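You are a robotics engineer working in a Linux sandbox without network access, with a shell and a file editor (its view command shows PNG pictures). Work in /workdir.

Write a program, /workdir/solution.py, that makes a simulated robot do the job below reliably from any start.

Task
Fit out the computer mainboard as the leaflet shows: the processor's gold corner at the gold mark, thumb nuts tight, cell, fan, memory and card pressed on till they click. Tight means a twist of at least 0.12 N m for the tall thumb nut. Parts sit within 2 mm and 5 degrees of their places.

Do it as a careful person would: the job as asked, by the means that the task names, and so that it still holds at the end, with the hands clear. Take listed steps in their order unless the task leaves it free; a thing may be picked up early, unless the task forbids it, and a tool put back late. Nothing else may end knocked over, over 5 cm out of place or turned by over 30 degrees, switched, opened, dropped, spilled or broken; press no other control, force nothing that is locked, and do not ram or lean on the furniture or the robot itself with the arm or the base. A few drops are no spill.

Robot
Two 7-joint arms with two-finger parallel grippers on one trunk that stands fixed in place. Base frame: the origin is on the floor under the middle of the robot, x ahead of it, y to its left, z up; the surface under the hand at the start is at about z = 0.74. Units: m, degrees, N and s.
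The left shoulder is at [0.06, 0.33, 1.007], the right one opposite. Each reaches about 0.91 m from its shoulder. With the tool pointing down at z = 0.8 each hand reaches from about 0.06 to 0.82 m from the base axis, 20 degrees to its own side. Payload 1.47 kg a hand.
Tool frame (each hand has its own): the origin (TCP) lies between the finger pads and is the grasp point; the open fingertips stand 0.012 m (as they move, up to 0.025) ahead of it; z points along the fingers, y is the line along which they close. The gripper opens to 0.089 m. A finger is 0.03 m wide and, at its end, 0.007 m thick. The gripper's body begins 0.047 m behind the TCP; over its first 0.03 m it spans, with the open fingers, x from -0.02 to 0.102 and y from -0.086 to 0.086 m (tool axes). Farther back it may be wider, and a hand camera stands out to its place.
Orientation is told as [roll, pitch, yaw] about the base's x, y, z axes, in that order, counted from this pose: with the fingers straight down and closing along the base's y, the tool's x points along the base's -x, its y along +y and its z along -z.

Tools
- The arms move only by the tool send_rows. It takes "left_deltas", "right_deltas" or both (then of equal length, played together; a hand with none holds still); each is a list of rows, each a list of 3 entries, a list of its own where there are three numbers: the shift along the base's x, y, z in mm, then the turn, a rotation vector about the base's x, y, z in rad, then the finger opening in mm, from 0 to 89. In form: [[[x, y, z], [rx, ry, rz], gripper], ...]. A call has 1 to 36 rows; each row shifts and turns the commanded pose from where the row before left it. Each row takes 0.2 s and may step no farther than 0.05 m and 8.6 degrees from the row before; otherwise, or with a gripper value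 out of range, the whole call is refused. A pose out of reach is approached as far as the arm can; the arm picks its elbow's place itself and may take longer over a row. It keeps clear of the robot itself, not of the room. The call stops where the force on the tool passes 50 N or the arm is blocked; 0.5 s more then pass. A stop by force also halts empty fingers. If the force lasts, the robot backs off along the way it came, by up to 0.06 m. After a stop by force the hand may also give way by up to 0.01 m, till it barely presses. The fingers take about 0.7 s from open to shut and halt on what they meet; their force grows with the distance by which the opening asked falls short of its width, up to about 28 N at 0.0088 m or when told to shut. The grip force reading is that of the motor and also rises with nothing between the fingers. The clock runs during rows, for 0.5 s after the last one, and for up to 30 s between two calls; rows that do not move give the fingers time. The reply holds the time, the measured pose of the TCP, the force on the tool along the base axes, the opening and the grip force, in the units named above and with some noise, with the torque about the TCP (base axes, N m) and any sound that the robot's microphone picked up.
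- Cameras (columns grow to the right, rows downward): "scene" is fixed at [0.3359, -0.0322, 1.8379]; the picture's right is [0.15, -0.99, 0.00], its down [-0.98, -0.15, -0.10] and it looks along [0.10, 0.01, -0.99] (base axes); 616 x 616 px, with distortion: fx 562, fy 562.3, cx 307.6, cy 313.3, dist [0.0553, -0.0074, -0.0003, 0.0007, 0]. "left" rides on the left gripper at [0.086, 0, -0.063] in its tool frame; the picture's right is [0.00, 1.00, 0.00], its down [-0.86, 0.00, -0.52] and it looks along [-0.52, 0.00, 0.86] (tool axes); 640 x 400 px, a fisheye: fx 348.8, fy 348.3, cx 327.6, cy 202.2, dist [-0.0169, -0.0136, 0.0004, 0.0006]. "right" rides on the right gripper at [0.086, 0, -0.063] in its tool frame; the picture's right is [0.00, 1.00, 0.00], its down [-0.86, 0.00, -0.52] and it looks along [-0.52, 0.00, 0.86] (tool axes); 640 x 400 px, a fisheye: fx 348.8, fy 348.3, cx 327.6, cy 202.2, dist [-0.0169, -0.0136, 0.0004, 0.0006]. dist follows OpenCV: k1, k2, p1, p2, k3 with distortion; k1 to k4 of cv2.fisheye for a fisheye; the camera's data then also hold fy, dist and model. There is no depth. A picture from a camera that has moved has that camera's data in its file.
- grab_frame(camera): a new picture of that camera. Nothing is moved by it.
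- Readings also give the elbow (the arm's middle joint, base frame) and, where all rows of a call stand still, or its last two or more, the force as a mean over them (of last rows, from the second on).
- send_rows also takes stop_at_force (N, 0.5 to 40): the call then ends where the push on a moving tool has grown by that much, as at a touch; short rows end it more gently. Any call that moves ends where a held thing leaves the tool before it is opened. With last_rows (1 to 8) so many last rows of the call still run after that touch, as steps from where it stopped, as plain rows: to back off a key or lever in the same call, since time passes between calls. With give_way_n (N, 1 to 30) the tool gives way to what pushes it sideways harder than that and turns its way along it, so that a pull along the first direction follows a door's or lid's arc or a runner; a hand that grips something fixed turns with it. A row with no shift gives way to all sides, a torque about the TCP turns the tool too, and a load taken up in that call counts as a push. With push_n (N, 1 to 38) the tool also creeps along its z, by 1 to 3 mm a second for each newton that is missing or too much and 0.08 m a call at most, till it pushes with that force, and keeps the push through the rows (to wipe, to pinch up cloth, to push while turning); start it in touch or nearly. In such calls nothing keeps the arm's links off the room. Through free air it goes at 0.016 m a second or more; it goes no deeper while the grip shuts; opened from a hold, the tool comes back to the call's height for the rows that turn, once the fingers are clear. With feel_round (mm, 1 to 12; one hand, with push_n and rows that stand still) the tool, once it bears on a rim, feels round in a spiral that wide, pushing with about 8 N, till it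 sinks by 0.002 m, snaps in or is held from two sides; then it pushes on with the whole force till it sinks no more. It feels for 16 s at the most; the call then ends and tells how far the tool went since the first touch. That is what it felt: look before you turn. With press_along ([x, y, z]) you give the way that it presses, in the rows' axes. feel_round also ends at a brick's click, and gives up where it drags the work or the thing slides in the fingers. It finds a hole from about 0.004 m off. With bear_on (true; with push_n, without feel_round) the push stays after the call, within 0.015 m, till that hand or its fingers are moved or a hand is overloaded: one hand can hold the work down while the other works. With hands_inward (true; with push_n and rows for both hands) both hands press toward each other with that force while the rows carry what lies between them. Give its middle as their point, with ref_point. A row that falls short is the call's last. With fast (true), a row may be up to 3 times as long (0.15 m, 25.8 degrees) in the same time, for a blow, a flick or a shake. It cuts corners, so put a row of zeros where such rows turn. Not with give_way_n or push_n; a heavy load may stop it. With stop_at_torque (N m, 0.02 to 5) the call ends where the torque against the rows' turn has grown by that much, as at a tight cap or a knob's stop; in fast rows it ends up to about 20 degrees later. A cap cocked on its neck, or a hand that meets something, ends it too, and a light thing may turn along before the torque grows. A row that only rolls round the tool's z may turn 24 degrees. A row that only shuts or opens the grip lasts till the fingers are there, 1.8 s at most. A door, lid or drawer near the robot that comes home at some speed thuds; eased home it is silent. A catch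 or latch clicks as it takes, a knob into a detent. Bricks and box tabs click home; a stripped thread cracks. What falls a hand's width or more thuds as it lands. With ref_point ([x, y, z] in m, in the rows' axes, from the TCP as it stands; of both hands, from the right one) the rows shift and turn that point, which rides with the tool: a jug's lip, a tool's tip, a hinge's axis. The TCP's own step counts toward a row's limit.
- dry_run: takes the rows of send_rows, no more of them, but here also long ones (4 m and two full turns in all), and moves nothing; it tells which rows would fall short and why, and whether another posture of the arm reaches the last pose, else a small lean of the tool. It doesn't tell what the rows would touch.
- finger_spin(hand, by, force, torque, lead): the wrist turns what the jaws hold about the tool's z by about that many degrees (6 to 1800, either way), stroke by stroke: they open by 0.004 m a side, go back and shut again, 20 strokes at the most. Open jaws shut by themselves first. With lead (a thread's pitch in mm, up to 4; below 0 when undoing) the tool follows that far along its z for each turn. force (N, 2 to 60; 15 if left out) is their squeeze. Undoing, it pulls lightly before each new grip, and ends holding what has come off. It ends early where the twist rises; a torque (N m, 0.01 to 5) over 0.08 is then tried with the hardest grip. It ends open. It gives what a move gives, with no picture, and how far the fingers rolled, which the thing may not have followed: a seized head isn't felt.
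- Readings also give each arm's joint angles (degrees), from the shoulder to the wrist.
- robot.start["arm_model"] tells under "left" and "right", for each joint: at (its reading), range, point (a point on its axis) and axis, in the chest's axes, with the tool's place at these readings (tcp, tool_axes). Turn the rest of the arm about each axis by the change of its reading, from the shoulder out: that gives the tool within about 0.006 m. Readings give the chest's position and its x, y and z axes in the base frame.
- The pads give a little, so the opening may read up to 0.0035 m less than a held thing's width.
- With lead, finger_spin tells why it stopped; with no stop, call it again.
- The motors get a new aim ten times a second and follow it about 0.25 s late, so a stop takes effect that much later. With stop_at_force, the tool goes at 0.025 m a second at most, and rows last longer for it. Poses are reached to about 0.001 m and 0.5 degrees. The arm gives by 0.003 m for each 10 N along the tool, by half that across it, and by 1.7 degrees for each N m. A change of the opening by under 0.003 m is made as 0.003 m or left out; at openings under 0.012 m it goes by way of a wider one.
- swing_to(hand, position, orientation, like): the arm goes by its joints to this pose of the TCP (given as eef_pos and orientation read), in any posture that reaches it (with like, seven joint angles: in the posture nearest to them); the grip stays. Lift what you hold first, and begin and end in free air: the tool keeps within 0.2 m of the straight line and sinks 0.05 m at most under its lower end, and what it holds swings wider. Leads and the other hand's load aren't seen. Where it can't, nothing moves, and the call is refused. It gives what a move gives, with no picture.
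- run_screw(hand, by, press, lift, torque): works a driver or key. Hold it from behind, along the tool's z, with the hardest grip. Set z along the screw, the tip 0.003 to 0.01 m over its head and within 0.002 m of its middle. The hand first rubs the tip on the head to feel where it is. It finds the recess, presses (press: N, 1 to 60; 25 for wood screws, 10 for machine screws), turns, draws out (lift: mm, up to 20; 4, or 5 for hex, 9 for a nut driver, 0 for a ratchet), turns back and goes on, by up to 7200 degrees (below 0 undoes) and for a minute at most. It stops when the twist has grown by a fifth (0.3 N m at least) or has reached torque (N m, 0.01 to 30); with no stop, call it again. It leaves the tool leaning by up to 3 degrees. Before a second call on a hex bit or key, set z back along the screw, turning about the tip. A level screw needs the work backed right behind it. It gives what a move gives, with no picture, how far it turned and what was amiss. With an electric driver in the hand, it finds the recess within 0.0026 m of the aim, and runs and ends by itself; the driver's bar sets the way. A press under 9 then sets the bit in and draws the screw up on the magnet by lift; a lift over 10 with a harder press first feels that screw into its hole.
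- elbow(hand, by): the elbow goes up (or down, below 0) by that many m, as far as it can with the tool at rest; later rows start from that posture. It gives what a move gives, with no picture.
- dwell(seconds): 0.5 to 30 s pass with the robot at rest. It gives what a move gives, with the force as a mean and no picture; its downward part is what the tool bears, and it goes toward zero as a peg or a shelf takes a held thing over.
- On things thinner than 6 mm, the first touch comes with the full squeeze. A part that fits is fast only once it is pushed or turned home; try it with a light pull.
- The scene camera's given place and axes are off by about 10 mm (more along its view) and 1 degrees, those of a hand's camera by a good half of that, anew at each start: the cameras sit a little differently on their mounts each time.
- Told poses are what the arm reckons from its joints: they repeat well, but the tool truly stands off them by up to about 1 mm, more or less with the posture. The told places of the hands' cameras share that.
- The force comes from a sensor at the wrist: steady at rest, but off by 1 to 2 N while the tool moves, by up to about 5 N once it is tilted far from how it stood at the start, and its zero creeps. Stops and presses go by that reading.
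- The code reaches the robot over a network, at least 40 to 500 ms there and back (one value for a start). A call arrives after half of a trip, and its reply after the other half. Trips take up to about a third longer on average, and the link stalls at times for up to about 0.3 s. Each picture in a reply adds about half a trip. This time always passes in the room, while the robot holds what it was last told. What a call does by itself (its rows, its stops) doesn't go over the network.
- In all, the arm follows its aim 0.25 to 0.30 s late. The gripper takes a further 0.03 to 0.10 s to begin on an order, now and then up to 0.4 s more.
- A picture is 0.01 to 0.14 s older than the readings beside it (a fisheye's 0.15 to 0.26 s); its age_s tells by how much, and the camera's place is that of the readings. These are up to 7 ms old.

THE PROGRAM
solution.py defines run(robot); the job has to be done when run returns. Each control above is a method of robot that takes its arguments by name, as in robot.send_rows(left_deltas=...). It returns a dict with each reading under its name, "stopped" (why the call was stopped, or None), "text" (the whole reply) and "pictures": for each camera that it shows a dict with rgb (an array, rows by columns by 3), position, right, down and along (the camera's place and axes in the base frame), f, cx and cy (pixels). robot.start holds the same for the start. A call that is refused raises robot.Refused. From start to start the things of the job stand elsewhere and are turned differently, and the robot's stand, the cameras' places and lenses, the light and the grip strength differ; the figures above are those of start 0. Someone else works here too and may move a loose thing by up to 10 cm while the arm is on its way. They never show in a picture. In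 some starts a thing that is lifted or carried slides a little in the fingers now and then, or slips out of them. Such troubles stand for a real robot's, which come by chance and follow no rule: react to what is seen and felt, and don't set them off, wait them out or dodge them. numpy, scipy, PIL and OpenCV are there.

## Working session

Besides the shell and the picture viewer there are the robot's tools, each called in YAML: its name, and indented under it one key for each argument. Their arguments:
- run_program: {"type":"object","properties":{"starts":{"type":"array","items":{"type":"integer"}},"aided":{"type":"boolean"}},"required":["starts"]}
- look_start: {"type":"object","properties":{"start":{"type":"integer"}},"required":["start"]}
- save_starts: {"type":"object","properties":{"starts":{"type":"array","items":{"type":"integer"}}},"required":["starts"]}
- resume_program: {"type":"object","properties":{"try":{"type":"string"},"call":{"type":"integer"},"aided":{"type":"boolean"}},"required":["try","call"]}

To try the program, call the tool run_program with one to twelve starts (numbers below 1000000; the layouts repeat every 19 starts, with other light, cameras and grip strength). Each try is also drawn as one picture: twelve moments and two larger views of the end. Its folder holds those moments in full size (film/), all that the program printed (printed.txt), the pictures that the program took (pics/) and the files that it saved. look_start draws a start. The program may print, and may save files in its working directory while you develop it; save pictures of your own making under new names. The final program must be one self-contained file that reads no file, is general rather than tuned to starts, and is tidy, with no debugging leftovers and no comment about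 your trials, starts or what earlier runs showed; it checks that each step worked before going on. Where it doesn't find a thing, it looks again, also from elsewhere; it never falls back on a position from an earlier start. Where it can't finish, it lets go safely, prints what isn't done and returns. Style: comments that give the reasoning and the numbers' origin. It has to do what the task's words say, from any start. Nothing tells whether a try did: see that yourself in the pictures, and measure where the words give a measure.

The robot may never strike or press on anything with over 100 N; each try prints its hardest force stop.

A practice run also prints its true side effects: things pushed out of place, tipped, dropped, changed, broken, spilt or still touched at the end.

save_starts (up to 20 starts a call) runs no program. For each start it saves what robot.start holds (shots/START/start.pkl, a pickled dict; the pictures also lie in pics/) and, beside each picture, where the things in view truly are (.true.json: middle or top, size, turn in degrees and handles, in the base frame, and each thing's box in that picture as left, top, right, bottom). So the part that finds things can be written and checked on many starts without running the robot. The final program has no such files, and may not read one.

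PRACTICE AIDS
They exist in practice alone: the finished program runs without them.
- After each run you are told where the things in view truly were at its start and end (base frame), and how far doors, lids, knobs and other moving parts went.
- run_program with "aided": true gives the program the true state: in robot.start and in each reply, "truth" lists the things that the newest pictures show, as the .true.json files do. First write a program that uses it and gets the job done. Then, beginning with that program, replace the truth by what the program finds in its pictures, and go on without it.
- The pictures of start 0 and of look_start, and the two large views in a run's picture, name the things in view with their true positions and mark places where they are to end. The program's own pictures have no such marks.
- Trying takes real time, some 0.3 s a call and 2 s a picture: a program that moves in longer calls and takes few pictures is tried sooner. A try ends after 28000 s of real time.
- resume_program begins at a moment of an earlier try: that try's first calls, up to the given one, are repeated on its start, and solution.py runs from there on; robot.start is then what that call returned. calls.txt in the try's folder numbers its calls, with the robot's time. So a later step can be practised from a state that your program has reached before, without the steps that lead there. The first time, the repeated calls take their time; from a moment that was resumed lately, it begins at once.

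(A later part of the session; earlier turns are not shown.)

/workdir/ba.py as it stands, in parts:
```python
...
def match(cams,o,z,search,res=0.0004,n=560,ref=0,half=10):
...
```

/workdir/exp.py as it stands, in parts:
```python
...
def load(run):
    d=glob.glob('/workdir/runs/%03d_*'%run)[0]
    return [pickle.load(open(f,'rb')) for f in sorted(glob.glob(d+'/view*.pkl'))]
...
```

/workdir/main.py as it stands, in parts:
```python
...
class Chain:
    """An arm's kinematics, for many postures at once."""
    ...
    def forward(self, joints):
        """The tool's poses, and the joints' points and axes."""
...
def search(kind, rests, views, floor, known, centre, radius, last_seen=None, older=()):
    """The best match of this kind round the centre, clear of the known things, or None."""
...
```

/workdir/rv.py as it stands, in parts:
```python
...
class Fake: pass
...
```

```bash
cd /workdir; sed -n 331,640p src/80_job.py
```

```text
                    self.find_on_board(kind)
                if self.missing(kind):
                    self.survey(SURVEY + offset)
            parts = self.scene.loose(kind)
            best = self.easiest(parts)
            if best and self.fumbles < 3:
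                return best
            for part in [best[0]] if best else parts:
                if nudge_for(self.scene, self.arms, part):
                    return part, None
            neighbours = [thing for thing in self.scene.things if self.free.get(thing.kind) and thing.kind is not kind
                          and any(gaps(thing.solids, part.solids).min() < 35 for part in parts)]
            best = best or self.easiest(neighbours, only_aside=True)
            if best:
                return best
        raise Unfinished(f'the {kind.name} lies where neither hand can take it' if parts else f'no {kind.name} was found')

    def nudge(self, thing):
        """Pushes the thing a little way, unless it has first to be looked at closely."""
        arm, arm.jaws, first, last = nudge_for(self.scene, self.arms, thing)
        if not thing.looks:
            self.examine(arm, thing, first)
            return
        self.park(arm.partner)
        self.travel(arm, shift(z=HOVER) @ first)
        self.scene.things.remove(thing)
        self.scene.snags.append(first)
        self.lost.append(thing)
        self.fumbles = 0
        if not arm.steer(first, pace=2, stop_at_force=4):
            arm.steer(last, pace=1.5, stop_at_force=5)
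        arm.move(shift(*2 * unit(place_of(first) - place_of(last))) @ arm.pose, shift(z=HOVER) @ arm.pose, pace=10)

    def pick_up(self, thing, plan):
        arm, grip, kind = plan.arm, plan.grip, thing.kind
        arm.jaws = grip.open
        seen = self.examine(arm, thing, plan.start @ grip.pose)
        part = Thing(kind, kind.aligned(seen.pose, plan.start))
        distance, angle = apart(part.pose, plan.start)
        obstacles = self.scene.solids(but=seen)
        free = np.isfinite(effort(arm, np.array([part.pose @ grip.pose]), gripper(grip.open, grip.width), obstacles)[0])
        if not free and distance < min(seen.looks, 3) and angle < 8 * min(seen.looks, 2):
            part.pose = plan.start  # in a tight place, the planned grip is as good as the picture
        elif not free or distance > 8 or angle > 15:
            self.fumbles += seen.looks > 2
            raise Setback(f'the {kind.name} lies otherwise than it seemed')
        self.scene.things.remove(seen)
        tool = part.pose @ grip.pose
        blocked = arm.steer(shift(z=HOVER - 10) @ tool) or arm.steer(shift(z=8) @ tool, pace=3, stop_at_force=5)
        if not blocked and arm.steer(shift(z=-1.5 * grip.feel) @ tool, pace=0.6, stop_at_force=3):
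            blocked = arm.pose[2, 3] > tool[2, 3] + 3
            arm.move(shift(z=0.5) @ arm.pose)
        # No part weighs more than 2 N, so one that holds the hand back is caught on something.
        if blocked or not arm.take_hold(part, grip) or arm.move(shift(z=20) @ arm.aim, pace=4, stop_at_force=10):
            arm.release(grip.open)
            arm.move(shift(z=HOVER) @ tool)
            self.scene.snags.append(tool)
            self.lost.append(seen)
            self.fumbles += 1
            raise Setback(f'the fingers did not get hold of the {kind.name}')
        self.fumbles = 0
        arm.move(shift(z=HOVER - 20) @ arm.aim)

    def hand_over(self, giver, hold, given, taken):
        kind, taker = giver.load.kind, giver.partner
        self.travel(giver, given @ inv(giver.load.pose))
        self.sight_load(giver, giver.look())
        taker.jaws = hold.open
        tool = kind.aligned(giver.held.pose, taken) @ hold.pose
        self.travel(taker, tool @ shift(z=-80))
        taker.move(tool @ shift(z=-30))
        part = Thing(kind, kind.aligned(self.sight_load(giver, giver.look(), taker.look()), taken))
        tool = part.pose @ hold.pose
        taker.steer(tool @ shift(z=-20))
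        if taker.steer(tool, pace=1.5, stop_at_force=5) or not taker.take_hold(part, hold):
            taker.set_jaws(hold.open)
            raise Setback(f'the {taker.name} hand did not get hold of the {kind.name}')
        giver.release(giver.grip.open)
        giver.move(giver.aim @ shift(z=-30), pace=10)
        self.sight_load(taker, taker.look(), giver.look())
        giver.move(giver.aim @ shift(z=-50))
        self.park(giver)

    def put_down(self, arm, goal):
        """Lays the held thing on the table at this pose."""
        self.park(arm.partner)
        self.travel(arm, shift(z=HOVER) @ goal @ inv(arm.load.pose))
        self.sight_load(arm, arm.look())
        tool = goal @ inv(arm.load.pose)
        if not arm.steer(shift(z=8) @ tool, pace=3, stop_at_force=5):
            arm.steer(shift(z=-4) @ tool, pace=0.7, stop_at_force=3)
        self.lost.append(arm.held)  # it may yet roll or topple
        arm.leave(arm.grip.open)

    # -- Fitting a part -------------------------------------------------------

    def insert(self, arm, place):
        """Lowers the held part into its seat, given as a pose on the board, and lets go."""
        kind = arm.load.kind
        seat = SEATS[kind]

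        def tool(height, offset=(0, 0)):
            return self.scene.board @ shift(*offset, height - place[2, 3]) @ place @ inv(arm.load.pose)

        def foot():
            return (inv(self.scene.board) @ arm.held.pose)[2, 3]

        def sight():
            view = arm.look()
            self.sight_board(arm, view)
            self.sight_load(arm, view)

        doubtful = kind is STICK  # it is so long that a degree of tilt, which one camera misses, jams it
        for trial, offset in enumerate(TRIALS):
            if doubtful:
                self.show_load(arm)
                if trial and self.room_for_hand(arm, tool(seat.release)) < -1.5:
                    raise Setback(f'the {kind.name} has slid too far in the fingers')
            if doubtful or not trial:
                self.travel(arm, tool(seat.clear + 25))
                sight()
            arm.move(tool(seat.clear + 12))
            arm.steer(tool(seat.clear + 7))
            sight()
            arm.steer(tool(seat.clear + 3, offset))
            arm.steer(tool(seat.clear, offset))
            arm.steer(tool((seat.entered if seat.push else seat.release) - 1, offset), pace=0.7, stop_at_force=4)
            entered = foot() < seat.entered
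            if entered and (not seat.push or arm.press(seat.push)):
                arm.leave(arm.grip.release)
                return
            arm.move(shift(z=seat.clear + 3 - foot()) @ arm.pose, pace=3)
            doubtful = entered or trial % 4 == 1
        raise Setback(f'the {kind.name} does not go in')

    def room_for_hand(self, arm, tool):
        return gaps(solids(tool, gripper(arm.opening)), self.scene.solids()).min()

    def press_cell(self, arm, home):
        """The fingers that hold the cell would land on its holder, so it is pressed with their tips."""
        ways = choices([arm], CELL, [self.scene.board @ home], FINGERTIPS, self.scene.solids())
        if not ways:
            return False
        (_, grip), (_, cell) = min(ways.items(), key=lambda way: way[1][0])
        arm.jaws = 0.0
        self.travel(arm, shift(z=20) @ cell @ grip.pose)
        arm.steer(shift(z=4) @ cell @ grip.pose, pace=3, stop_at_force=5)
        clicked = arm.press(36)  # it clicks at about 20 N
        arm.move(shift(z=HOVER) @ cell @ grip.pose)
        return clicked

    def stroke_for(self, nut):
        """The arm and the tool's poses, 7.5 degrees apart and clockwise, for the best stroke at this nut."""
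        best = np.inf, None, None, None
        turns = np.array([turn(z=-angle) for angle in np.arange(0, 360, 7.5)])
        for arm, grip in itertools.product(self.arms, (grip for grip in GRIPS[NUT] if grip.use == FIT)):
            tools = nut @ turns @ grip.pose
            cost = effort(arm, tools, gripper(grip.open, grip.width), self.scene.solids())
            for first, count in itertools.product(range(len(turns)), (29, 23, 17, 13, 9, 6)):
                run = (first + np.arange(count)) % len(turns)
                total = cost[run].max() + grip.cost + 60 / count + (arm.pose[2, 3] > 950)
                if total < best[0]:
                    best = total, arm, grip, tools[run]
        if best[1] is None:
            raise Unfinished('neither hand can turn the thumb nut')
        return best[1:]

    def tighten(self, home):
        """Runs the nut down its stud and tightens it. The fingers stay at the height of its home."""
        arm, grip, tools = self.stroke_for(self.scene.board @ home)
        self.park(arm.partner)
        arm.jaws = grip.open
        before = self.scene.board
        self.travel(arm, shift(z=30) @ tools[0])
        self.sight_board(arm, arm.look())
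        tools = self.scene.board @ inv(before) @ tools
        arm.steer(shift(z=19) @ tools[0])
        try:
            return not arm.steer(tools[0], pace=1.5, stop_at_force=5) and self.run_down(arm, grip, tools)
        finally:
            arm.release(grip.open)
            arm.move(shift(z=HOVER) @ arm.pose)

    def run_down(self, arm, grip, tools):
        """Turns the nut stroke by stroke, and tells whether the twist has stopped three in a row."""
        upright = tools[0, 2, 2] < -0.999
        turned, stops = 0.0, 0
        while turned < 9 * 360:  # its 5 mm take a little over 6 turns
            arm.set_jaws(grip.shut)
            if abs(arm.opening - grip.width) > 3.5:
                return False
            # The twist is asked with a margin, and slowly, as the arm follows its stop 0.25 s late.
            pace = 3 if stops else 7.5 if not upright else 22.5 if turned < 5 * 360 else 15
            angle = min(7.5 * (len(tools) - 1), 35 * pace)
            start, axis = arm.pose, arm.aim if upright else arm.aim @ inv(grip.pose) @ shift(z=40)
            sinking = angle / 360 * PITCH
            stopped = arm.orbit(axis, -angle, -sinking, int(np.ceil(angle / pace)), stop_at_torque=0.2 if stops else 0.1)
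            stops = stops + 1 if stopped else 0
            if stops == 3:
                return True
            if stopped:
                angle = (yaw_of(start) - yaw_of(arm.pose) + 20) % 360 - 20
            turned += angle
            arm.set_jaws(grip.open)
            arm.orbit(arm.aim if upright else axis, angle, sinking, int(np.ceil(abs(angle) / (22.5 if upright else 7.5) + 1e-3)))
            if stopped or apart(arm.pose, tools[0])[0] > 1.2:
                arm.steer(tools[0])
        return False

    def shows_at_home(self, arm, kind, home):
        """Whether the part shows at home, from where the hand is or else from above."""
        x, y, _ = place_of(self.scene.board @ home)
        for look in arm.look, lambda: self.look_down(x - 30, y, 960, arm):
            with contextlib.suppress(Setback):
                view = look()
                self.sight_board(arm, view)
                wanted = self.scene.board @ home
                pose, agreement = refine(kind.shape, [view], wanted, [1.5, 1.5, 1, 1, 1, 2])
                distance, angle = apart(kind.aligned(pose, wanted), wanted)
                if agreement > 0.4 and distance < 2 and angle < 5:
                    return True
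        return False

    def secure(self, arm, kind, home):
        """Does what is left to do to a part that has been let go in its seat, and tells whether it
        is fast there. A click or the twist tells that; otherwise a picture has to."""
        for _ in range(3):
            with contextlib.suppress(Setback):
                if SEATS[kind].push or kind is CELL and self.press_cell(arm, home) or kind is NUT and self.tighten(home):
                    return True
        return self.shows_at_home(arm, kind, home)

    def attempt(self, kind):
        """Fits one more part of this kind and says so, or, if none lies well for that, shifts one."""
        thing, plan = self.choose(kind)
        if not plan:
            self.nudge(thing)
            return False
        self.pick_up(thing, plan)
        arm, place = plan.arm, inv(self.scene.board) @ plan.goal
        if plan.handover:
            self.hand_over(arm, *plan.handover)
            arm = arm.partner
        if not plan.final:
            self.put_down(arm, plan.goal)
            return False
        self.insert(arm, place)
        home = shift(z=SEATS[kind].home - place[2, 3]) @ place
        if not self.secure(arm, kind, home):
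            self.lost.append(Thing(kind, self.scene.board @ home))
            raise Setback(f'the {kind.name} has not stayed in its place')
        self.scene.mounted.append((kind, home))
        self.free[kind] = [free for free in self.free[kind] if norm(free - place[:2, 3]) > 3]
        return True

    def free_hands(self):
        """Draws the hands apart, and lays down what they hold."""
        if apart(*(arm.pose for arm in self.arms))[0] < 150:
            for arm in sorted(self.arms, key=lambda arm: bool(arm.load)):
                arm.move(arm.pose @ shift(z=-60), pace=15)
        for arm in self.arms:
            if arm.load:
                self.put_down(arm, resting_place(self.scene, arm))

    def fit(self, kind):
        """Fits one more part of this kind, whatever goes wrong on the way."""
        for _ in range(ATTEMPTS):
            try:
                self.free_hands()
                while self.lost:
                    self.seek(self.lost.pop())
                if self.attempt(kind):
                    return
            except Setback as setback:
                print(f'{setback}; trying again')
                if isinstance(setback, Slipped):
                    self.lost.append(setback.thing)
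        raise Unfinished(f'the {kind.name} could not be fitted')

    def work(self):
        for arm in reversed(self.arms):
            self.calibrate(arm)
        self.survey(SURVEY)
        for kind in SEATS:
            self.board_views = self.look_over_board()
            while self.free[kind]:
                self.fit(kind)

    def withdraw(self):
        for arm in 2 * self.arms:  # twice, as one arm may bar the other's way
            with contextlib.suppress(Setback):
                self.free_hands()
                self.park(arm)


def run(robot):
    job = Job(robot)
    try:
        job.work()
    except Unfinished as reason:
        undone = ', '.join(f'{len(free)} x {kind.name}' for kind, free in job.free.items() if free)
        print(f'Stopped, as {reason}. Not done: {undone}')
    job.withdraw()
```

```bash
cd /workdir; cat lean.py; cat devrun.py; cat rec.py | head -80; cat lg
```

```text
from rv import *
import re
for f in sorted(glob.glob('runs/02[0-9]*/log.txt')+glob.glob('runs/019*/log.txt')):
    if not os.path.exists(f.replace('log.txt','start.pkl')): continue
    L=[l for l in open(f) if re.match(r'#\d+ t=\d+ R',l) and ' q [' in l]
    if not L: continue
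    r=Fake(); r.start=pickle.load(open(f.replace('log.txt','start.pkl'),'rb')); c=Chain(r.start,'right')
    Q=np.array([eval(re.search(r' q (\[[^]]*\])',l).group(1)) for l in L],float); T,P,A=c.forward(Q)
    by=[l for l in open(f) if 'polish' in l]; by=by[0].split('[')[1].split(']')[0].split()[1] if by else '?'
    hit=[i for i,l in enumerate(L) if 'leant' in l and 'blocked' in l]
    if hit or float(by)>85:
        print(f.split('/')[1],'board y',by,'min elbow y %.0f at %s'%(P[:,3,1].min(),P[P[:,3,1].argmin(),3].round()))
    for i in hit: print('   ',L[i].split()[0],Q[i],'elbow',P[i,3].round(),'j5',P[i,4].round(),'j6',P[i,5].round(),'from',Q[i-1],P[i-1,3].round())
"""Development wrapper: runs the concatenated sources with logging, and can let parts fall on purpose."""
import os
os.environ['OMP_NUM_THREADS']='1'; os.environ['OPENBLAS_NUM_THREADS']='1'
import glob,sys,types,pickle,time,traceback,functools,json
import numpy as np, cv2
cv2.setNumThreads(1)
np.set_printoptions(precision=1,suppress=True,linewidth=200)
SRC=''.join(open(f).read() for f in sorted(glob.glob('/workdir/src/*.py')))
open('snapshot.py','w').write(SRC)
M=types.ModuleType('main'); sys.modules['main']=M; exec(compile(SRC,os.path.abspath('snapshot.py'),'exec'),M.__dict__)
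from main import *
from rec import Rec,log
CFG=json.load(open('/workdir/inject.json'))
try: START=int(os.getcwd().split('start')[-1].split('_')[0])
except ValueError: START=0
RNG=np.random.default_rng(START+CFG.get('seed',0))
NAMES={PROCESSOR:'processor',CELL:'coin cell',SPACER:'nylon spacer',SINK:'finned heat sink',NUT:'tall thumb nut',FAN:'square fan',STICK:'memory stick',CARD:'network card'}
S=types.SimpleNamespace(r=None,job=None,last=None,stack=[],views=[],drop=None,tightened=0)
def ps(p): return '%s yaw %.1f tilt %.1f'%(place_of(p).round(1),yaw_of(p),tilt_of(p))
def tr(thing):
    T=[t for t in S.r.truth or [] if t['name']==NAMES.get(thing.kind)]
    if not T: return ''
    t=min(T,key=lambda t:norm(np.multiply(t['centre'],1000)-thing.middle))
    return ' TRUE-mid %s tilt %s yaw %s'%((np.multiply(t['centre'],1000)-thing.middle).round(1),t.get('tilt'),t.get('yaw'))
def ri(t): return (t.kind.rests+t.kind.fallen+t.kind.propped).index(t.rest)
def ts(t): return 'None' if t is None else '%s %s share %.2f ev %.0f rest %d%s'%(t.kind.name,ps(t.pose),t.share,t.evidence,ri(t),'B'*t.rest.propped)+tr(t)
def gname(kind,g): return 'g%d(%s w%.0f c%.1f)'%(GRIPS[kind].index(g),'FOSM'[g.use],g.width,g.cost)
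def wrap(owner,name,before=None,after=None):
    f=getattr(owner,name)
    @functools.wraps(f)
    def g(*a,**k):
        S.stack.append(name); t=time.process_time()
        try:
            if before: before(*a,**k)
            r=f(*a,**k)
        finally: S.stack.pop()
        S.cpu=time.process_time()-t
        if after: after(r,*a,**k)
        return r
    setattr(owner,name,g)
def keep(r,*a,**k): S.last=r
def seen(v,arm):
    j=S.job
    d=dict(n=S.r.n,arm=arm.name,tool=v.tool,pose=arm.pose,opening=v.opening,mount=arm.camera.mount,balance=arm.camera.balance,stack=list(S.stack),truth=S.r.truth,focus=v.focus,centre=v.centre,dist=v.dist,
        board=j.scene.board,loads={a.name:(a.load.kind.name,a.load.pose,GRIPS[a.load.kind].index(a.grip),a.pose,a.opening) for a in j.arms if a.load},
        things=[(t.kind.name,t.pose,ri(t)) for t in j.scene.things],mounted=[(k.name,p) for k,p in j.scene.mounted])
    with open('views.pkl','ab') as f: pickle.dump(d,f)

# ---- staged mishaps
swing=Arm.swing
def dropping_swing(arm,joints):
    if arm.load and S.drop is not None and 'put_down' not in S.stack:
        goal=arm.chain.forward(joints[None])[0][0]
        if S.drop[0]=='any' or norm(goal[:2,3]-S.job.scene.board[:2,3])<130:
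            part=S.drop[1]; S.drop=None; kind=arm.load.kind
            if swing(arm,arm.joints+part*(joints-arm.joints)):
                on=(unit((place_of(goal)-place_of(arm.pose))*[1,1,0])*8*(part<0.9)).tolist()
                log('@ DROP',kind.name,'at',place_of(inv(S.job.scene.board)@arm.held.pose))
                S.r.send_rows(**{arm.name+'_deltas':[[on,[0,0,0],arm.jaws]]+[[on,[0,0,0],min(arm.grip.width+20,88)]]*4})
                arm.aim=shift(*np.multiply(on,5))@arm.aim
                arm.send(arm.still(4))
    return swing(arm,joints)
Arm.swing=dropping_swing
fit=Job.fit
def fit_or_skip(j,kind):
    p=CFG.get('p',0); p=p.get(kind.name,p.get('*',0)) if isinstance(p,dict) else p
    S.drop=(('board',RNG.uniform(0.45,1)) if RNG.random()<CFG.get('board',0.7) else ('any',RNG.uniform(0.1,0.7))) if RNG.random()<p else None
    try: fit(j,kind)
    except Unfinished as e:
        if not CFG.get('skip'): raise
        log('@ GIVEUP',kind.name,e); j.withdraw(); j.free[kind].pop(); j.lost.clear(); j.doubted=[]
        for t in j.scene.loose(kind)[len(j.free[kind]):]:
            t.kind=copy.copy(kind); j.scene.things.remove(t); t.kind=kind; j.scene.mounted.append((kind,inv(j.scene.board)@t.pose))
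Job.fit=fit_or_skip
if 'order' in CFG:
    def work(j):
        for arm in reversed(j.arms): j.calibrate(arm)
        j.survey(SURVEY)
        for name,count in CFG['order'][START%len(CFG['order'])]:
            kind=[k for k in SEATS if k.name==name][0]; j.board_views=j.look_over_board()
            for _ in range(count): j.fit(kind)
    Job.work=work
tighten=Job.tighten
def some_tighten(j,home):
    if S.tightened>=CFG.get('tighten',99): return True
    r=tighten(j,home); S.tightened+=bool(r); return r
Job.tighten=some_tighten

wrap(M,'adjust',after=keep); wrap(Arm,'look',after=seen)
wrap(M,'polish',after=lambda r,c,*a:log('@ polish',ps(r[0]),'%.2f'%r[1],place_of(inv(STATED_MOUNT)@c.mount)))
wrap(Job,'touch_table',after=lambda r,*a:log('@ table %.2f'%r))
wrap(Job,'calibrate',before=lambda j,a:log('@ calibrate',a.name))
wrap(Job,'note',after=lambda r,j,t:log('@ note',r,ts(t)) if t else None)
wrap(Job,'find',after=lambda r,j,k,*a:log('@ find',k.name,r,'%.0fs'%S.cpu) if not r or S.cpu>10 else None)
wrap(Job,'find_on_board',after=lambda r,j,k:log('@ find_on_board',k.name,r,'%.0fs'%S.cpu))
wrap(Job,'look_over_board')
wrap(Job,'survey',before=lambda j,p:log('@ survey',len(p)))
wrap(Job,'seek',before=lambda j,t:log('@ seek',t.kind.name,t.middle))
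def chosen(r,j,kind):
    t,p=r; kind=t.kind
    if p is None: return log('@ PLAN NUDGE',ts(t),'%.0fs'%S.cpu)
    log('@ PLAN',kind.name,t.middle,p.arm.name,gname(kind,p.grip),'> '+gname(kind,p.handover[0]) if p.handover else '','' if p.final else 'STAGE','cost %.1f'%p.cost,'to',place_of(inv(j.scene.board)@p.goal),'%.0fs'%S.cpu,time.strftime('%H:%M:%S'))
wrap(Job,'choose',after=chosen)
wrap(Job,'examine',after=lambda r,j,a,t,h:log('@ examine',ts(r),'moved',r.middle-t.middle,'%.0fs'%S.cpu))
wrap(Job,'sight_board',after=lambda r,j,a,v:log('@ board',ps(j.scene.board),'%.2f of %d'%(share(S.last[1]),S.last[1][0][0]),S.last[0]))
def before_load(j,a,*v): S.before=a.load.pose
def after_load(r,j,a,*v):
    pads=shift(z=tip_z(a.grip.width)-4); d=inv(pads)@a.load.pose@inv(S.before)@pads
    n,m=matches(v[0],a.load.kind.shape,inv(a.camera.mount)@a.load.pose)
    log('@ load%d'%len(v),place_of(d),np.degrees(turn_between(np.eye(4),d)),'%d/%d'%(m,n),'foot',ps(inv(j.scene.board)@a.held.pose),tr(a.held))
wrap(Job,'sight_load',before=before_load,after=after_load)
wrap(Arm,'take_hold',after=lambda r,a,t,g:log('@ hold',r,'%.1f of %.1f'%(a.opening,g.width),place_of(a.load.pose@g.pose) if r else ''))
def foot(a): return ps(inv(S.job.scene.board)@a.held.pose) if a.load else ''
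wrap(Arm,'press',before=lambda a,l:log('@ press from',foot(a)),after=lambda r,a,l:log('@ pressed',r,foot(a)))
wrap(Arm,'release',before=lambda a,o:log('@ release',foot(a)))
wrap(Arm,'steer',after=lambda r,a,p,**k:log('@ lowered',r,foot(a)) if 'insert' in S.stack and k.get('stop_at_force') else None)
wrap(Job,'stroke_for',after=lambda r,j,n:log('@ stroke',r[0].name,gname(NUT,r[1]),len(r[2])))
wrap(Job,'shows_at_home',after=lambda r,j,a,k,p:log('@ IN PLACE',k.name,r,S.last[0],'%d/%d'%tuple(S.last[1][0][::-1]),tr(Thing(k,j.scene.board@p))))
wrap(Job,'attempt',after=lambda r,j,k:log('@ DONE',k.name) if r else None)
wrap(Job,'tighten',after=lambda r,*a:log('@ tightened',r))
M.print=lambda *a:log('@ PRINT',*a)
for n in ('pick_up','hand_over','put_down','insert','press_cell','tighten','show_load','nudge'): wrap(Job,n,before=lambda *a,n=n:log('@',n))
def told(e,*a): Exception.__init__(e,*a); log('@ setback',*a)
Setback.__init__=told
init=Job.__init__
def new(j,robot): S.job=j; init(j,robot)
Job.__init__=new
def run(robot):
    S.r=Rec(robot); t=time.time(); pickle.dump({k:v for k,v in robot.start.items() if k!='pictures'},open('start.pkl','wb'))
    try: M.run(S.r)
    except Exception: log('@ CRASH',traceback.format_exc()); print(traceback.format_exc()[-600:])
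    log('@ END left:',{k.name:len(f) for k,f in S.job.free.items() if f},'calls',S.r.n,'%.0f s wall, %.0f s cpu'%(time.time()-t,time.process_time()),'%d MB'%(__import__('resource').getrusage(0).ru_maxrss/1024))
import pickle,numpy as np,time
def log(*a):
    with open('log.txt','a') as f: print(*a,file=f)
class Rec:
    """logs the calls of a development run"""
    def __init__(s,robot):
        s.r=robot; s.Refused=robot.Refused; s.start=dict(robot.start); s.n=0; s.pics=0; s.truth=robot.start.get('truth')
        if 'arm_model' not in s.start:
            st=pickle.load(open('/workdir/shots/0/start.pkl','rb')); s.start['arm_model']=st['arm_model']; log('no arm model')
    def __getattr__(s,k):
        f=getattr(s.r,k)
        def call(**kw):
            s.n+=1; t=time.time()
            try: r=f(**kw)
            except s.Refused as e: log('#%d'%s.n,k,'REFUSED',e); raise
            if r.get('truth'): s.truth=r['truth']
            if k=='grab_frame': log('#%d'%s.n,'pic',kw['camera']); return r
            n=kw.get('hand') or ('left' if 'left_deltas' in kw else 'right'); rows=kw.get(n+'_deltas')
            arg={a:b for a,b in kw.items() if 'deltas' not in a and a not in('hand','position','orientation','like')}
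            what='%d rows %s %.0fdeg g%.1f'%(len(rows),np.round(np.sum([x[0] for x in rows],0),1),np.degrees(np.linalg.norm(np.sum([x[1] for x in rows],0))),rows[-1][2]) if rows else ''
            extra=[l for l in r['text'].split('\n') if l and not l.startswith(('left_','right_','chest','clock','stops so','left joints','right joints'))]
            extra=[l.replace('the force on the tool changed by as much as was asked','FORCE').split('; the commanded pose')[0] for l in extra]
            if n+'_eef_pos' in r:
                log('#%d t=%.0f'%(s.n,r['clock']),n[0].upper(),k[:5],what,arg or '','->',np.round(np.array(r[n+'_eef_pos'])*1000,1).tolist(),r[n+'_orientation'],'F',r[n+'_ft_force'],'T',r[n+'_wrist_torque'],'o%.1f'%(r[n+'_opening']*1000),r[n+'_finger_force'],'q',np.round(r[n+'_joint angles']).astype(int).tolist(),extra or '','(%.1fs)'%(time.time()-t))
            else: log('#%d'%s.n,k,extra)
            return r
        return call
#!/bin/bash
# lg run[_startN] [from] [to]
r=${1%%_*}; s=${1#*_}; [ "$s" = "$1" ] && s='*'
f=$(ls -d /workdir/runs/$(printf %03d $r)_start$s | head -1)/log.txt
grep -v '^#[0-9]* pic' $f | sed -e 's/send_ //; s/ rows / /; s/, /,/g; s/([0-9.]*s)$//; s/ t=[0-9]*//; s/stop_at_force/F/; s/ 0deg//; s/  */ /g; s/\[ /[/g; s/ \]/]/g' | sed -e "${NOQ:-s/ q \[[^]]*\]//}" | grep -E "${G:-.}" | cut -c1-${W:-220} | sed -n "${2:-1},${3:-\$}p"
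```

```bash
cd /workdir; cat rv.py; cat ed.py; cat dev.py | head -80; ls runs | tail -60
```

```text
"""views of a development run, rebuilt offline"""
import os
os.environ['OMP_NUM_THREADS']='1'; os.environ['OPENBLAS_NUM_THREADS']='1'
from dev import *
KS={k.name:k for k in vars(main).values() if isinstance(k,Kind)}
def rdir(r):
    a,b=str(r).split('_'); return '/workdir/runs/%03d_start%s'%(int(a),b)
def recs(r):
    out=[]
    with open(rdir(r)+'/views.pkl','rb') as f:
        while True:
            try: out.append(pickle.load(f))
            except EOFError: break
    files=sorted((p for p in glob.glob(rdir(r)+'/pics/*.png') if not os.path.basename(p).startswith('000_')),key=lambda p:int(os.path.basename(p).split('_')[0]))
    for d,p in zip(out,files):
        d['file']=p; assert d['arm'] in p
    return out[:len(files)]
def view(d,mount=None,balance=None):
    c=Camera(); c.mount=d['mount'] if mount is None else mount; c.balance=d['balance'] if balance is None else balance
    v=View(dict(rgb=np.array(Image.open(d['file']).convert('RGB')),f=d['focus'][0],fy=d['focus'][1],cx=d['centre'][0],cy=d['centre'][1],dist=d['dist']),d['tool'],d['opening'],c)
    v.d=d; return v
def rest_of(k,p,r):
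    R=k.rests+k.fallen+k.propped
    if r<len(k.rests): return R[r]
    return max(k.propped if r>=len(k.rests)+len(k.fallen) else k.fallen,key=lambda q:(p@inv(q.pose))[2,2])
def scene(d):
    s=Scene(); s.board=d['board']; s.things=[Thing(KS[n],p,rest_of(KS[n],p,r)) for n,p,r in d['things']]; s.mounted=[(KS[n],p) for n,p in d['mounted']]; return s
def near(R,n): return min(R,key=lambda d:abs(d['n']-n))
class Fake: pass
def arms(r):
    f=Fake(); f.start=pickle.load(open(rdir(r)+'/start.pkl','rb')); return Arm(f,'left'),Arm(f,'right')
def lab(im,t): 
    im=np.ascontiguousarray(im); cv2.putText(im,t,(3,14),0,0.5,(255,255,0)); return im
if __name__=='__main__':
    R=recs(sys.argv[1]); ds=[near(R,int(n)) for n in sys.argv[2:]]
    save('/workdir/v/rv.png',tile([lab(view(d).raw,'%d %s %s'%(d['n'],d['arm'],'/'.join(d['stack']))) for d in ds],2 if len(ds)>1 else 1))
def sub(p,*pairs):
    s=open(p).read()
    for a,b in pairs:
        assert s.count(a)==1,(p,a,s.count(a))
        s=s.replace(a,b)
    open(p,'w').write(s)
def between(p,a,b,new):
    s=open(p).read(); i=s.index(a); j=s.index(b,i); open(p,'w').write(s[:i]+new+s[j:])
import glob,pickle,sys,copy,time
src=''.join(open(f).read() for f in sorted(glob.glob('/workdir/src/*.py')))
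open('/workdir/main.py','w').write(src)
sys.path.insert(0,'/workdir')
from main import *
import main
from PIL import Image
np.set_printoptions(precision=2,suppress=True,linewidth=170)
def save(path,im): Image.fromarray(np.ascontiguousarray(np.clip(im,0,255).astype(np.uint8))).save(path)
def tile(ims,cols):
    h=max(i.shape[0] for i in ims); w=max(i.shape[1] for i in ims)
    W=np.zeros((h*((len(ims)+cols-1)//cols),w*cols,3),np.uint8)
    for j,i in enumerate(ims):
        if i.ndim==2: i=np.dstack([i]*3)
        W[(j//cols)*h:(j//cols)*h+i.shape[0],(j%cols)*w:(j%cols)*w+i.shape[1]]=np.clip(i,0,255)
    return W
def draw(view,items,scale=2,crop=None,size=None,label=''):
    """items: (shape,pose) in base frame; green=match, red=miss"""
    pts=[];res=[]
    for shape,pose in items:
        pieces,px,nr=view.outline(shape,inv(view.pose)@pose)
        if not len(pieces): continue
        off,st=view.edges_near(pieces,px,nr,2); ok=np.clip(st/CLEAR_EDGE-0.5,0,1)*np.clip(2-1.4*np.abs(off),0,1)>0.5
        res.append((px,nr,ok)); pts.append(px)
    x0,y0,x1,y1=0,0,640,400
    if crop is not None and pts:
        P=np.vstack(pts); c=(P.min(0)+P.max(0))/2; h=max((P.max(0)-P.min(0)).max()/2+crop,20)
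        x0,y0,x1,y1=int(c[0]-h),int(c[1]-h),int(c[0]-h)+int(2*h),int(c[1]-h)+int(2*h)
    if size: scale=size/(x1-x0)
    M=np.array([[scale,0,-x0*scale],[0,scale,-y0*scale]],float)
    im=cv2.warpAffine(view.raw,M,(int((x1-x0)*scale),int((y1-y0)*scale)),flags=cv2.INTER_CUBIC)
    for px,nr,ok in res:
        for p,n,o in zip(px,nr,ok):
            q=(p-[x0,y0])*scale; t=n[::-1]*[1,-1]*1.5
            cv2.line(im,tuple(np.int32((q-t)*16)),tuple(np.int32((q+t)*16)),(0,255,0) if o else (255,0,255),1,cv2.LINE_AA,4)
    cv2.putText(im,label,(3,14),0,0.45,(255,255,0))
    return im
from scipy.optimize import least_squares
def fitdims(make,p0,vp,reaches=(4,3,2,2),sig=2.0,fixed=()):
    """make(p)->Shape with constant piece count; vp: list of (view, pose)"""
    p=np.array(p0,float); p0=p.copy(); n0=len(make(p).pieces)
    for reach in reaches:
        S=make(p); base=S.pieces[:,0].copy(); J=[]
        for i in range(len(p)):
            for e in (0.01,-0.01):
                q=p.copy(); q[i]+=e; T=make(q)
                if len(T.pieces)==len(base): break
            J.append((T.pieces[:,0]-base)/e)
        J=np.array(J); key={tuple(pc.ravel()):i for i,pc in enumerate(S.pieces)}
        F=[]
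        for v,pose in vp:
            rel=inv(v.pose)@pose; pc,px,nr=v.outline(S,rel)
            if not len(pc): continue
            off,st=v.edges_near(pc,px,nr,reach); ok=st>CLEAR_EDGE; idx=np.array([key[tuple(a.ravel())] for a in pc])[ok]
            F.append((v,rel,idx,(px+off[:,None]*nr)[ok],nr[ok]))
        def f(d):
            P=base+np.einsum('i,inj->nj',d,J)
            return np.concatenate([np.sum((v.pixels(apply(rel,P[idx]))-e)*nr,1) for v,rel,idx,e,nr in F]+[(p+d-p0)/np.where(np.isin(np.arange(len(p)),fixed),0.001,sig)*0.3])
        r=least_squares(f,np.zeros(len(p)),loss='cauchy',f_scale=0.4); p=p+r.x
    return p,np.median(np.abs(r.fun)),len(r.fun)
def ortho(view,pose,x0,x1,y0,y1,res=0.25,grid=10,label=''):
    """plane z=0 of pose; x right, y up"""
    u,w=np.meshgrid(np.arange(x0,x1,res),np.arange(y1,y0,-res))
    P=apply(inv(view.pose)@pose,np.stack([u,w,0*u],-1)); px=view.pixels(P).astype(np.float32)
    im=cv2.remap(view.raw,px[...,0],px[...,1],cv2.INTER_CUBIC)
    if grid:
        for x in np.arange(np.ceil(x0/grid)*grid,x1,grid):
            for y in np.arange(np.ceil(y0/grid)*grid,y1,grid):
                c=(int(round((x-x0)/res)),int(round((y1-y)/res))); cv2.drawMarker(im,c,(255,0,255) if x and y else (0,255,255),cv2.MARKER_CROSS,4)
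    cv2.putText(im,label,(3,14),0,0.45,(255,255,0))
    return im
def zsweep(views,pose,x,y,r,z0,z1,dz=0.2):
    best=[]
    for z in np.arange(z0,z1,dz):
        ps=[ortho(v,pose@shift(z=z),x-r,x+r,y-r,y+r,0.3,0).astype(float) for v in views]
        ps=[p-p.mean((0,1)) for p in ps]; ps=np.array([p.ravel()/norm(p) for p in ps]); n=len(ps)
        best.append((round(((ps@ps.T).sum()-n)/(n*n-n),2),round(z,1)))
    m=max(b[0] for b in best)
    return m,round(np.mean([b[1] for b in best if b[0]==m]),1)
019_start4
019_start5
019_start6
019_start7
019_start8
019_start9
020_start0
020_start10
020_start11
020_start12
020_start13
020_start14
020_start15
020_start16
020_start17
020_start18
020_start4
021_start0
021_start4
022_start0
022_start1
022_start10
022_start11
022_start12
022_start13
022_start2
022_start3
022_start5
022_start6
022_start7
022_start8
023_start1
023_start14
023_start3
024_start100
024_start101
024_start104
024_start105
024_start108
024_start109
024_start110
024_start111
024_start112
024_start113
024_start96
024_start97
025_start109
025_start111
025_start113
025_start97
026_start191
026_start195
026_start196
026_start199
026_start200
026_start204
026_start205
026_start206
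026_start207
026_start208
```

```bash
cd /workdir; sed -i "s/if by else '?'/if by else '0'/" lean.py; python3 lean.py; grep -h leant runs/026_start195/log.txt | cut -c1-700; cat runs/026_start195/printed.txt | tail -20
```

```text
019_start5 board y 0 min elbow y -366 at [ -70. -366. 1272.]
    #54 [ 18. -37.   7. 171. -26.  19.  47.] elbow [ -70. -366. 1272.] j5 [ 210. -258. 1090.] j6 [ 210. -258. 1090.] from [  7.  -6.  -3. 148. -20.   7.  23.] [  82. -330. 1304.]
019_start6 board y 0 min elbow y -378 at [ -66. -378. 1273.]
    #1 [  37.  -19.  -15.  128.   -4.   72. -126.] elbow [  30. -369. 1301.] j5 [ 351. -231. 1259.] j6 [ 351. -231. 1259.] from [  3. -42.   0. 150.   0.  71.   3.] [ -97. -338. 1260.]
    #54 [ 22. -37.   3. 171. -33.  20.  52.] elbow [ -66. -378. 1273.] j5 [ 210. -259. 1090.] j6 [ 210. -259. 1090.] from [  7.  -6.  -3. 148. -20.   7.  24.] [  82. -330. 1304.]
019_start9 board y 0 min elbow y -379 at [ -65. -379. 1272.]
    #42 [ 22. -37.   2. 171. -33.  20.  52.] elbow [ -65. -379. 1272.] j5 [ 211. -262. 1090.] j6 [ 211. -262. 1090.] from [  4.  -6.   0. 148. -20.   7.  23.] [  82. -329. 1304.]
020_start14 board y 0 min elbow y -379 at [ -65. -379. 1273.]
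    #54 [ 22. -37.   3. 171. -33.  20.  53.] elbow [ -66. -378. 1273.] j5 [ 210. -259. 1090.] j6 [ 210. -259. 1090.] from [  7.  -6.  -3. 149. -20.   6.  23.] [  82. -330. 1304.]
022_start5 board y 96.5 min elbow y -372 at [ -91. -372. 1260.]
    #74 [ 16. -42.   2. 175. -23.  20.  37.] elbow [ -91. -372. 1260.] j5 [ 199. -284. 1083.] j6 [ 199. -284. 1083.] from [ 12. -44.   1. 176. -20.  18.  31.] [-102. -364. 1254.]
022_start6 board y 100.8 min elbow y -374 at [ -91. -374. 1260.]
    #74 [ 17. -42.   2. 175. -22.  20.  37.] elbow [ -91. -374. 1260.] j5 [ 198. -282. 1083.] j6 [ 198. -282. 1083.] from [ 12. -44.   1. 177. -21.  18.  32.] [-102. -364. 1254.]
023_start14 board y 107.3 min elbow y -373 at [ -26. -373. 1289.]
024_start100 board y 95.4 min elbow y -377 at [   6. -377. 1296.]
024_start101 board y 100.5 min elbow y -376 at [   6. -376. 1296.]
024_start104 board y 103.1 min elbow y -379 at [ -34. -379. 1285.]
    #1163 [ 27. -31.  -1. 156. -29.  43.  50.] elbow [ -34. -379. 1285.] j5 [ 257. -235. 1152.] j6 [ 257. -235. 1152.] from [ 41. -24.   0. 160. -46.  28.  79.] [   6. -377. 1296.]
    #1164 [ 20. -32.   4. 156. -24.  44.  45.] elbow [ -45. -364. 1283.] j5 [ 257. -239. 1156.] j6 [ 257. -239. 1156.] from [ 27. -31.  -1. 156. -29.  43.  50.] [ -34. -379. 1285.]
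024_start109 board y 108.7 min elbow y -377 at [   6. -377. 1296.]
025_start109 board y 108.7 min elbow y -371 at [ -22. -371. 1290.]
026_start195 board y 95.4 min elbow y -373 at [ -26. -373. 1289.]
    #80 [ 22. -32.   6. 152. -18.  54.  41.] elbow [ -45. -366. 1283.] j5 [ 256. -219. 1178.] j6 [ 256. -219. 1178.] from [ 55. -19.   3. 154. -46.  36.  93.] [  32. -366. 1301.]
026_start196 board y 101.6 min elbow y -371 at [ -22. -371. 1290.]
026_start199 board y 104.4 min elbow y -377 at [   6. -377. 1296.]
026_start204 board y 108.2 min elbow y -373 at [ -26. -373. 1289.]
#80 t=181 R swing   -> [376.1, -230.9, 947.2] [11.7, 14.4, 176.4] F [0.5, 0.3, 0.3] T [-0.03, 0.08, -0.01] o19.9 0.1 q [22, -32, 6, 152, -18, 54, 41] ['the right forearm leant on something, up to 25 N', 'stopped (right hand): the arm was blocked'] (11.0s)
```

```bash
cd /workdir; cat > lean2.py <<'E'
from rv import *
import re
for f in sorted(glob.glob('runs/02[0-9]*/log.txt')+glob.glob('runs/019*/log.txt')):
    if not os.path.exists(f.replace('log.txt','start.pkl')): continue
    L=[l for l in open(f) if re.match(r'#\d+ t=\d+ R',l) and ' q [' in l]
    if not L: continue
    lay=int(f.split('start')[1].split('/')[0])%19
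    if lay not in (5,6,9,14): continue
    r=Fake(); r.start=pickle.load(open(f.replace('log.txt','start.pkl'),'rb')); c=Chain(r.start,'right')
    Q=np.array([eval(re.search(r' q (\[[^]]*\])',l).group(1)) for l in L],float); T,P,A=c.forward(Q)
    hit=[i for i,l in enumerate(L) if 'leant' in l]
    ok=[i for i in range(1,len(L)) if i not in hit and i-1 not in hit]
    path=np.concatenate([np.linspace(Q[i-1],Q[i],12) for i in ok]); T2,P2,A2=c.forward(path)
    def val(P,A): return np.array([P[...,3,1]-d*np.abs(A[...,3,1]) for d in (0,40,80,120,160)])
    print(f.split('/')[1],lay,'free min',val(P2,A2).min(1).round())
    for i in hit:
        Tp,Pp,Ap=c.forward(np.linspace(Q[i-1],Q[i],12))
        print('     ',L[i].split()[0],'blocked' in L[i],re.search('up to (\d+)',L[i]).group(1),val(P[i],A[i]).round(),'path',val(Pp,Ap).min(1).round(),Q[i-1],Q[i])
E
python3 lean2.py; python3 -c "
import pickle;s=pickle.load(open('/workdir/shots/0/start.pkl','rb'));print(s['arm_model']['right'])"
```

```text
019_start5 5 free min [-366. -402. -439. -475. -512.]
      #54 True 24 [-366. -402. -439. -475. -512.] path [-366. -402. -439. -475. -512.] [  7.  -6.  -3. 148. -20.   7.  23.] [ 18. -37.   7. 171. -26.  19.  47.]
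019_start6 6 free min [-338. -378. -418. -458. -498.]
      #1 True 47 [-369. -406. -443. -480. -516.] path [-375. -413. -451. -490. -528.] [  3. -42.   0. 150.   0.  71.   3.] [  37.  -19.  -15.  128.   -4.   72. -126.]
      #54 True 23 [-378. -414. -451. -487. -523.] path [-378. -414. -451. -487. -523.] [  7.  -6.  -3. 148. -20.   7.  24.] [ 22. -37.   3. 171. -33.  20.  52.]
      #55 False 15 [-378. -414. -451. -487. -523.] path [-378. -414. -451. -487. -523.] [ 22. -37.   3. 171. -33.  20.  52.] [ 22. -37.   3. 171. -33.  20.  52.]
      #57 False 24 [-335. -375. -415. -455. -495.] path [-378. -414. -451. -487. -523.] [ 22. -37.   3. 171. -33.  20.  52.] [  2. -42.   0. 150.   0.  72.   2.]
019_start9 9 free min [-347. -387. -426. -465. -504.]
      #42 True 20 [-379. -415. -452. -489. -525.] path [-379. -415. -452. -489. -525.] [  4.  -6.   0. 148. -20.   7.  23.] [ 22. -37.   2. 171. -33.  20.  52.]
      #43 False 15 [-379. -415. -452. -489. -525.] path [-379. -415. -452. -489. -525.] [ 22. -37.   2. 171. -33.  20.  52.] [ 22. -37.   2. 171. -33.  20.  52.]
      #45 False 37 [-336. -376. -416. -456. -495.] path [-379. -415. -452. -489. -525.] [ 22. -37.   2. 171. -33.  20.  52.] [  2. -42.   0. 150.   0.  71.   2.]
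020_start14 14 free min [-349. -388. -427. -466. -505.]
      #54 True 24 [-378. -414. -451. -487. -523.] path [-378. -414. -451. -487. -523.] [  7.  -6.  -3. 149. -20.   6.  23.] [ 22. -37.   3. 171. -33.  20.  53.]
      #55 False 16 [-379. -415. -452. -488. -525.] path [-379. -415. -452. -488. -525.] [ 22. -37.   3. 171. -33.  20.  53.] [ 22. -37.   2. 171. -33.  20.  53.]
      #57 False 18 [-335. -375. -415. -455. -495.] path [-379. -415. -452. -488. -525.] [ 22. -37.   2. 171. -33.  20.  53.] [  2. -42.   0. 150.   0.  72.   2.]
022_start5 5 free min [-364. -403. -442. -481. -520.]
      #74 True 20 [-372. -410. -448. -486. -524.] path [-372. -410. -448. -486. -524.] [ 12. -44.   1. 176. -20.  18.  31.] [ 16. -42.   2. 175. -23.  20.  37.]
022_start6 6 free min [-364. -403. -442. -481. -520.]
      #74 True 15 [-374. -412. -450. -488. -526.] path [-374. -412. -450. -488. -526.] [ 12. -44.   1. 177. -21.  18.  32.] [ 17. -42.   2. 175. -22.  20.  37.]
      #75 False 4 [-335. -375. -415. -455. -495.] path [-374. -412. -450. -488. -526.] [ 17. -42.   2. 175. -22.  20.  37.] [  2. -42.   0. 150.   0.  72.   2.]
023_start14 14 free min [-380. -413. -448. -483. -520.]
024_start100 5 free min [-380. -413. -448. -484. -521.]
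024_start101 6 free min [-380. -413. -448. -484. -521.]
024_start104 9 free min [-380. -413. -448. -484. -521.]
      #1163 True 22 [-379. -415. -451. -487. -523.] path [-380. -415. -451. -487. -523.] [ 41. -24.   0. 160. -46.  28.  79.] [ 27. -31.  -1. 156. -29.  43.  50.]
      #1164 True 42 [-364. -401. -438. -475. -511.] path [-379. -415. -451. -487. -523.] [ 27. -31.  -1. 156. -29.  43.  50.] [ 20. -32.   4. 156. -24.  44.  45.]
024_start109 14 free min [-380. -413. -448. -484. -521.]
025_start109 14 free min [-380. -413. -448. -483. -520.]
026_start195 5 free min [-374. -409. -445. -482. -518.]
      #80 True 25 [-366. -402. -438. -473. -509.] path [-376. -407. -439. -474. -509.] [ 55. -19.   3. 154. -46.  36.  93.] [ 22. -32.   6. 152. -18.  54.  41.]
026_start196 6 free min [-380. -413. -448. -483. -520.]
026_start199 9 free min [-380. -413. -448. -484. -521.]
026_start204 14 free min [-380. -414. -448. -484. -521.]
{'at': [106.22, -31.26, -86.49, 109.63, -32.45, 75.06, -150.39], 'range': [[-175.0, 175.0], [-116.0, 118.0], [-175.0, 175.0], [-3.0, 181.0], [-175.0, 175.0], [-95.0, 178.0], [-175.0, 175.0]], 'point': [[0.06, -0.33, 0.0], [0.06, -0.33, 0.0], [0.1025, -0.476, 0.2505], [0.152, -0.4587, 0.2521], [0.475, -0.3231, 0.2273], [0.475, -0.3231, 0.2273], [0.5411, -0.2855, 0.1303]], 'axis': [[0.0, 0.0, 1.0], [-0.9602, -0.2794, 0.0], [0.145, -0.4983, 0.8548], [-0.2971, 0.8021, 0.518], [0.8402, 0.4773, -0.2572], [-0.4941, 0.8694, -0.0006], [0.0008, -0.0002, -1.0]], 'slides': [False, False, False, False, False, False, False], 'tcp': [0.5412, -0.2855, -0.0195], 'tool_axes': [[-1.0, 0.0, -0.0008], [0.0, 1.0, -0.0002], [0.0008, -0.0002, -1.0]]}/workdir/lean2.py:18: SyntaxWarning: invalid escape sequence '\d'
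  print('     ',L[i].split()[0],'blocked' in L[i],re.search('up to (\d+)',L[i]).group(1),val(P[i],A[i]).round(),'path',val(Pp,Ap).min(1).round(),Q[i-1],Q[i])
```

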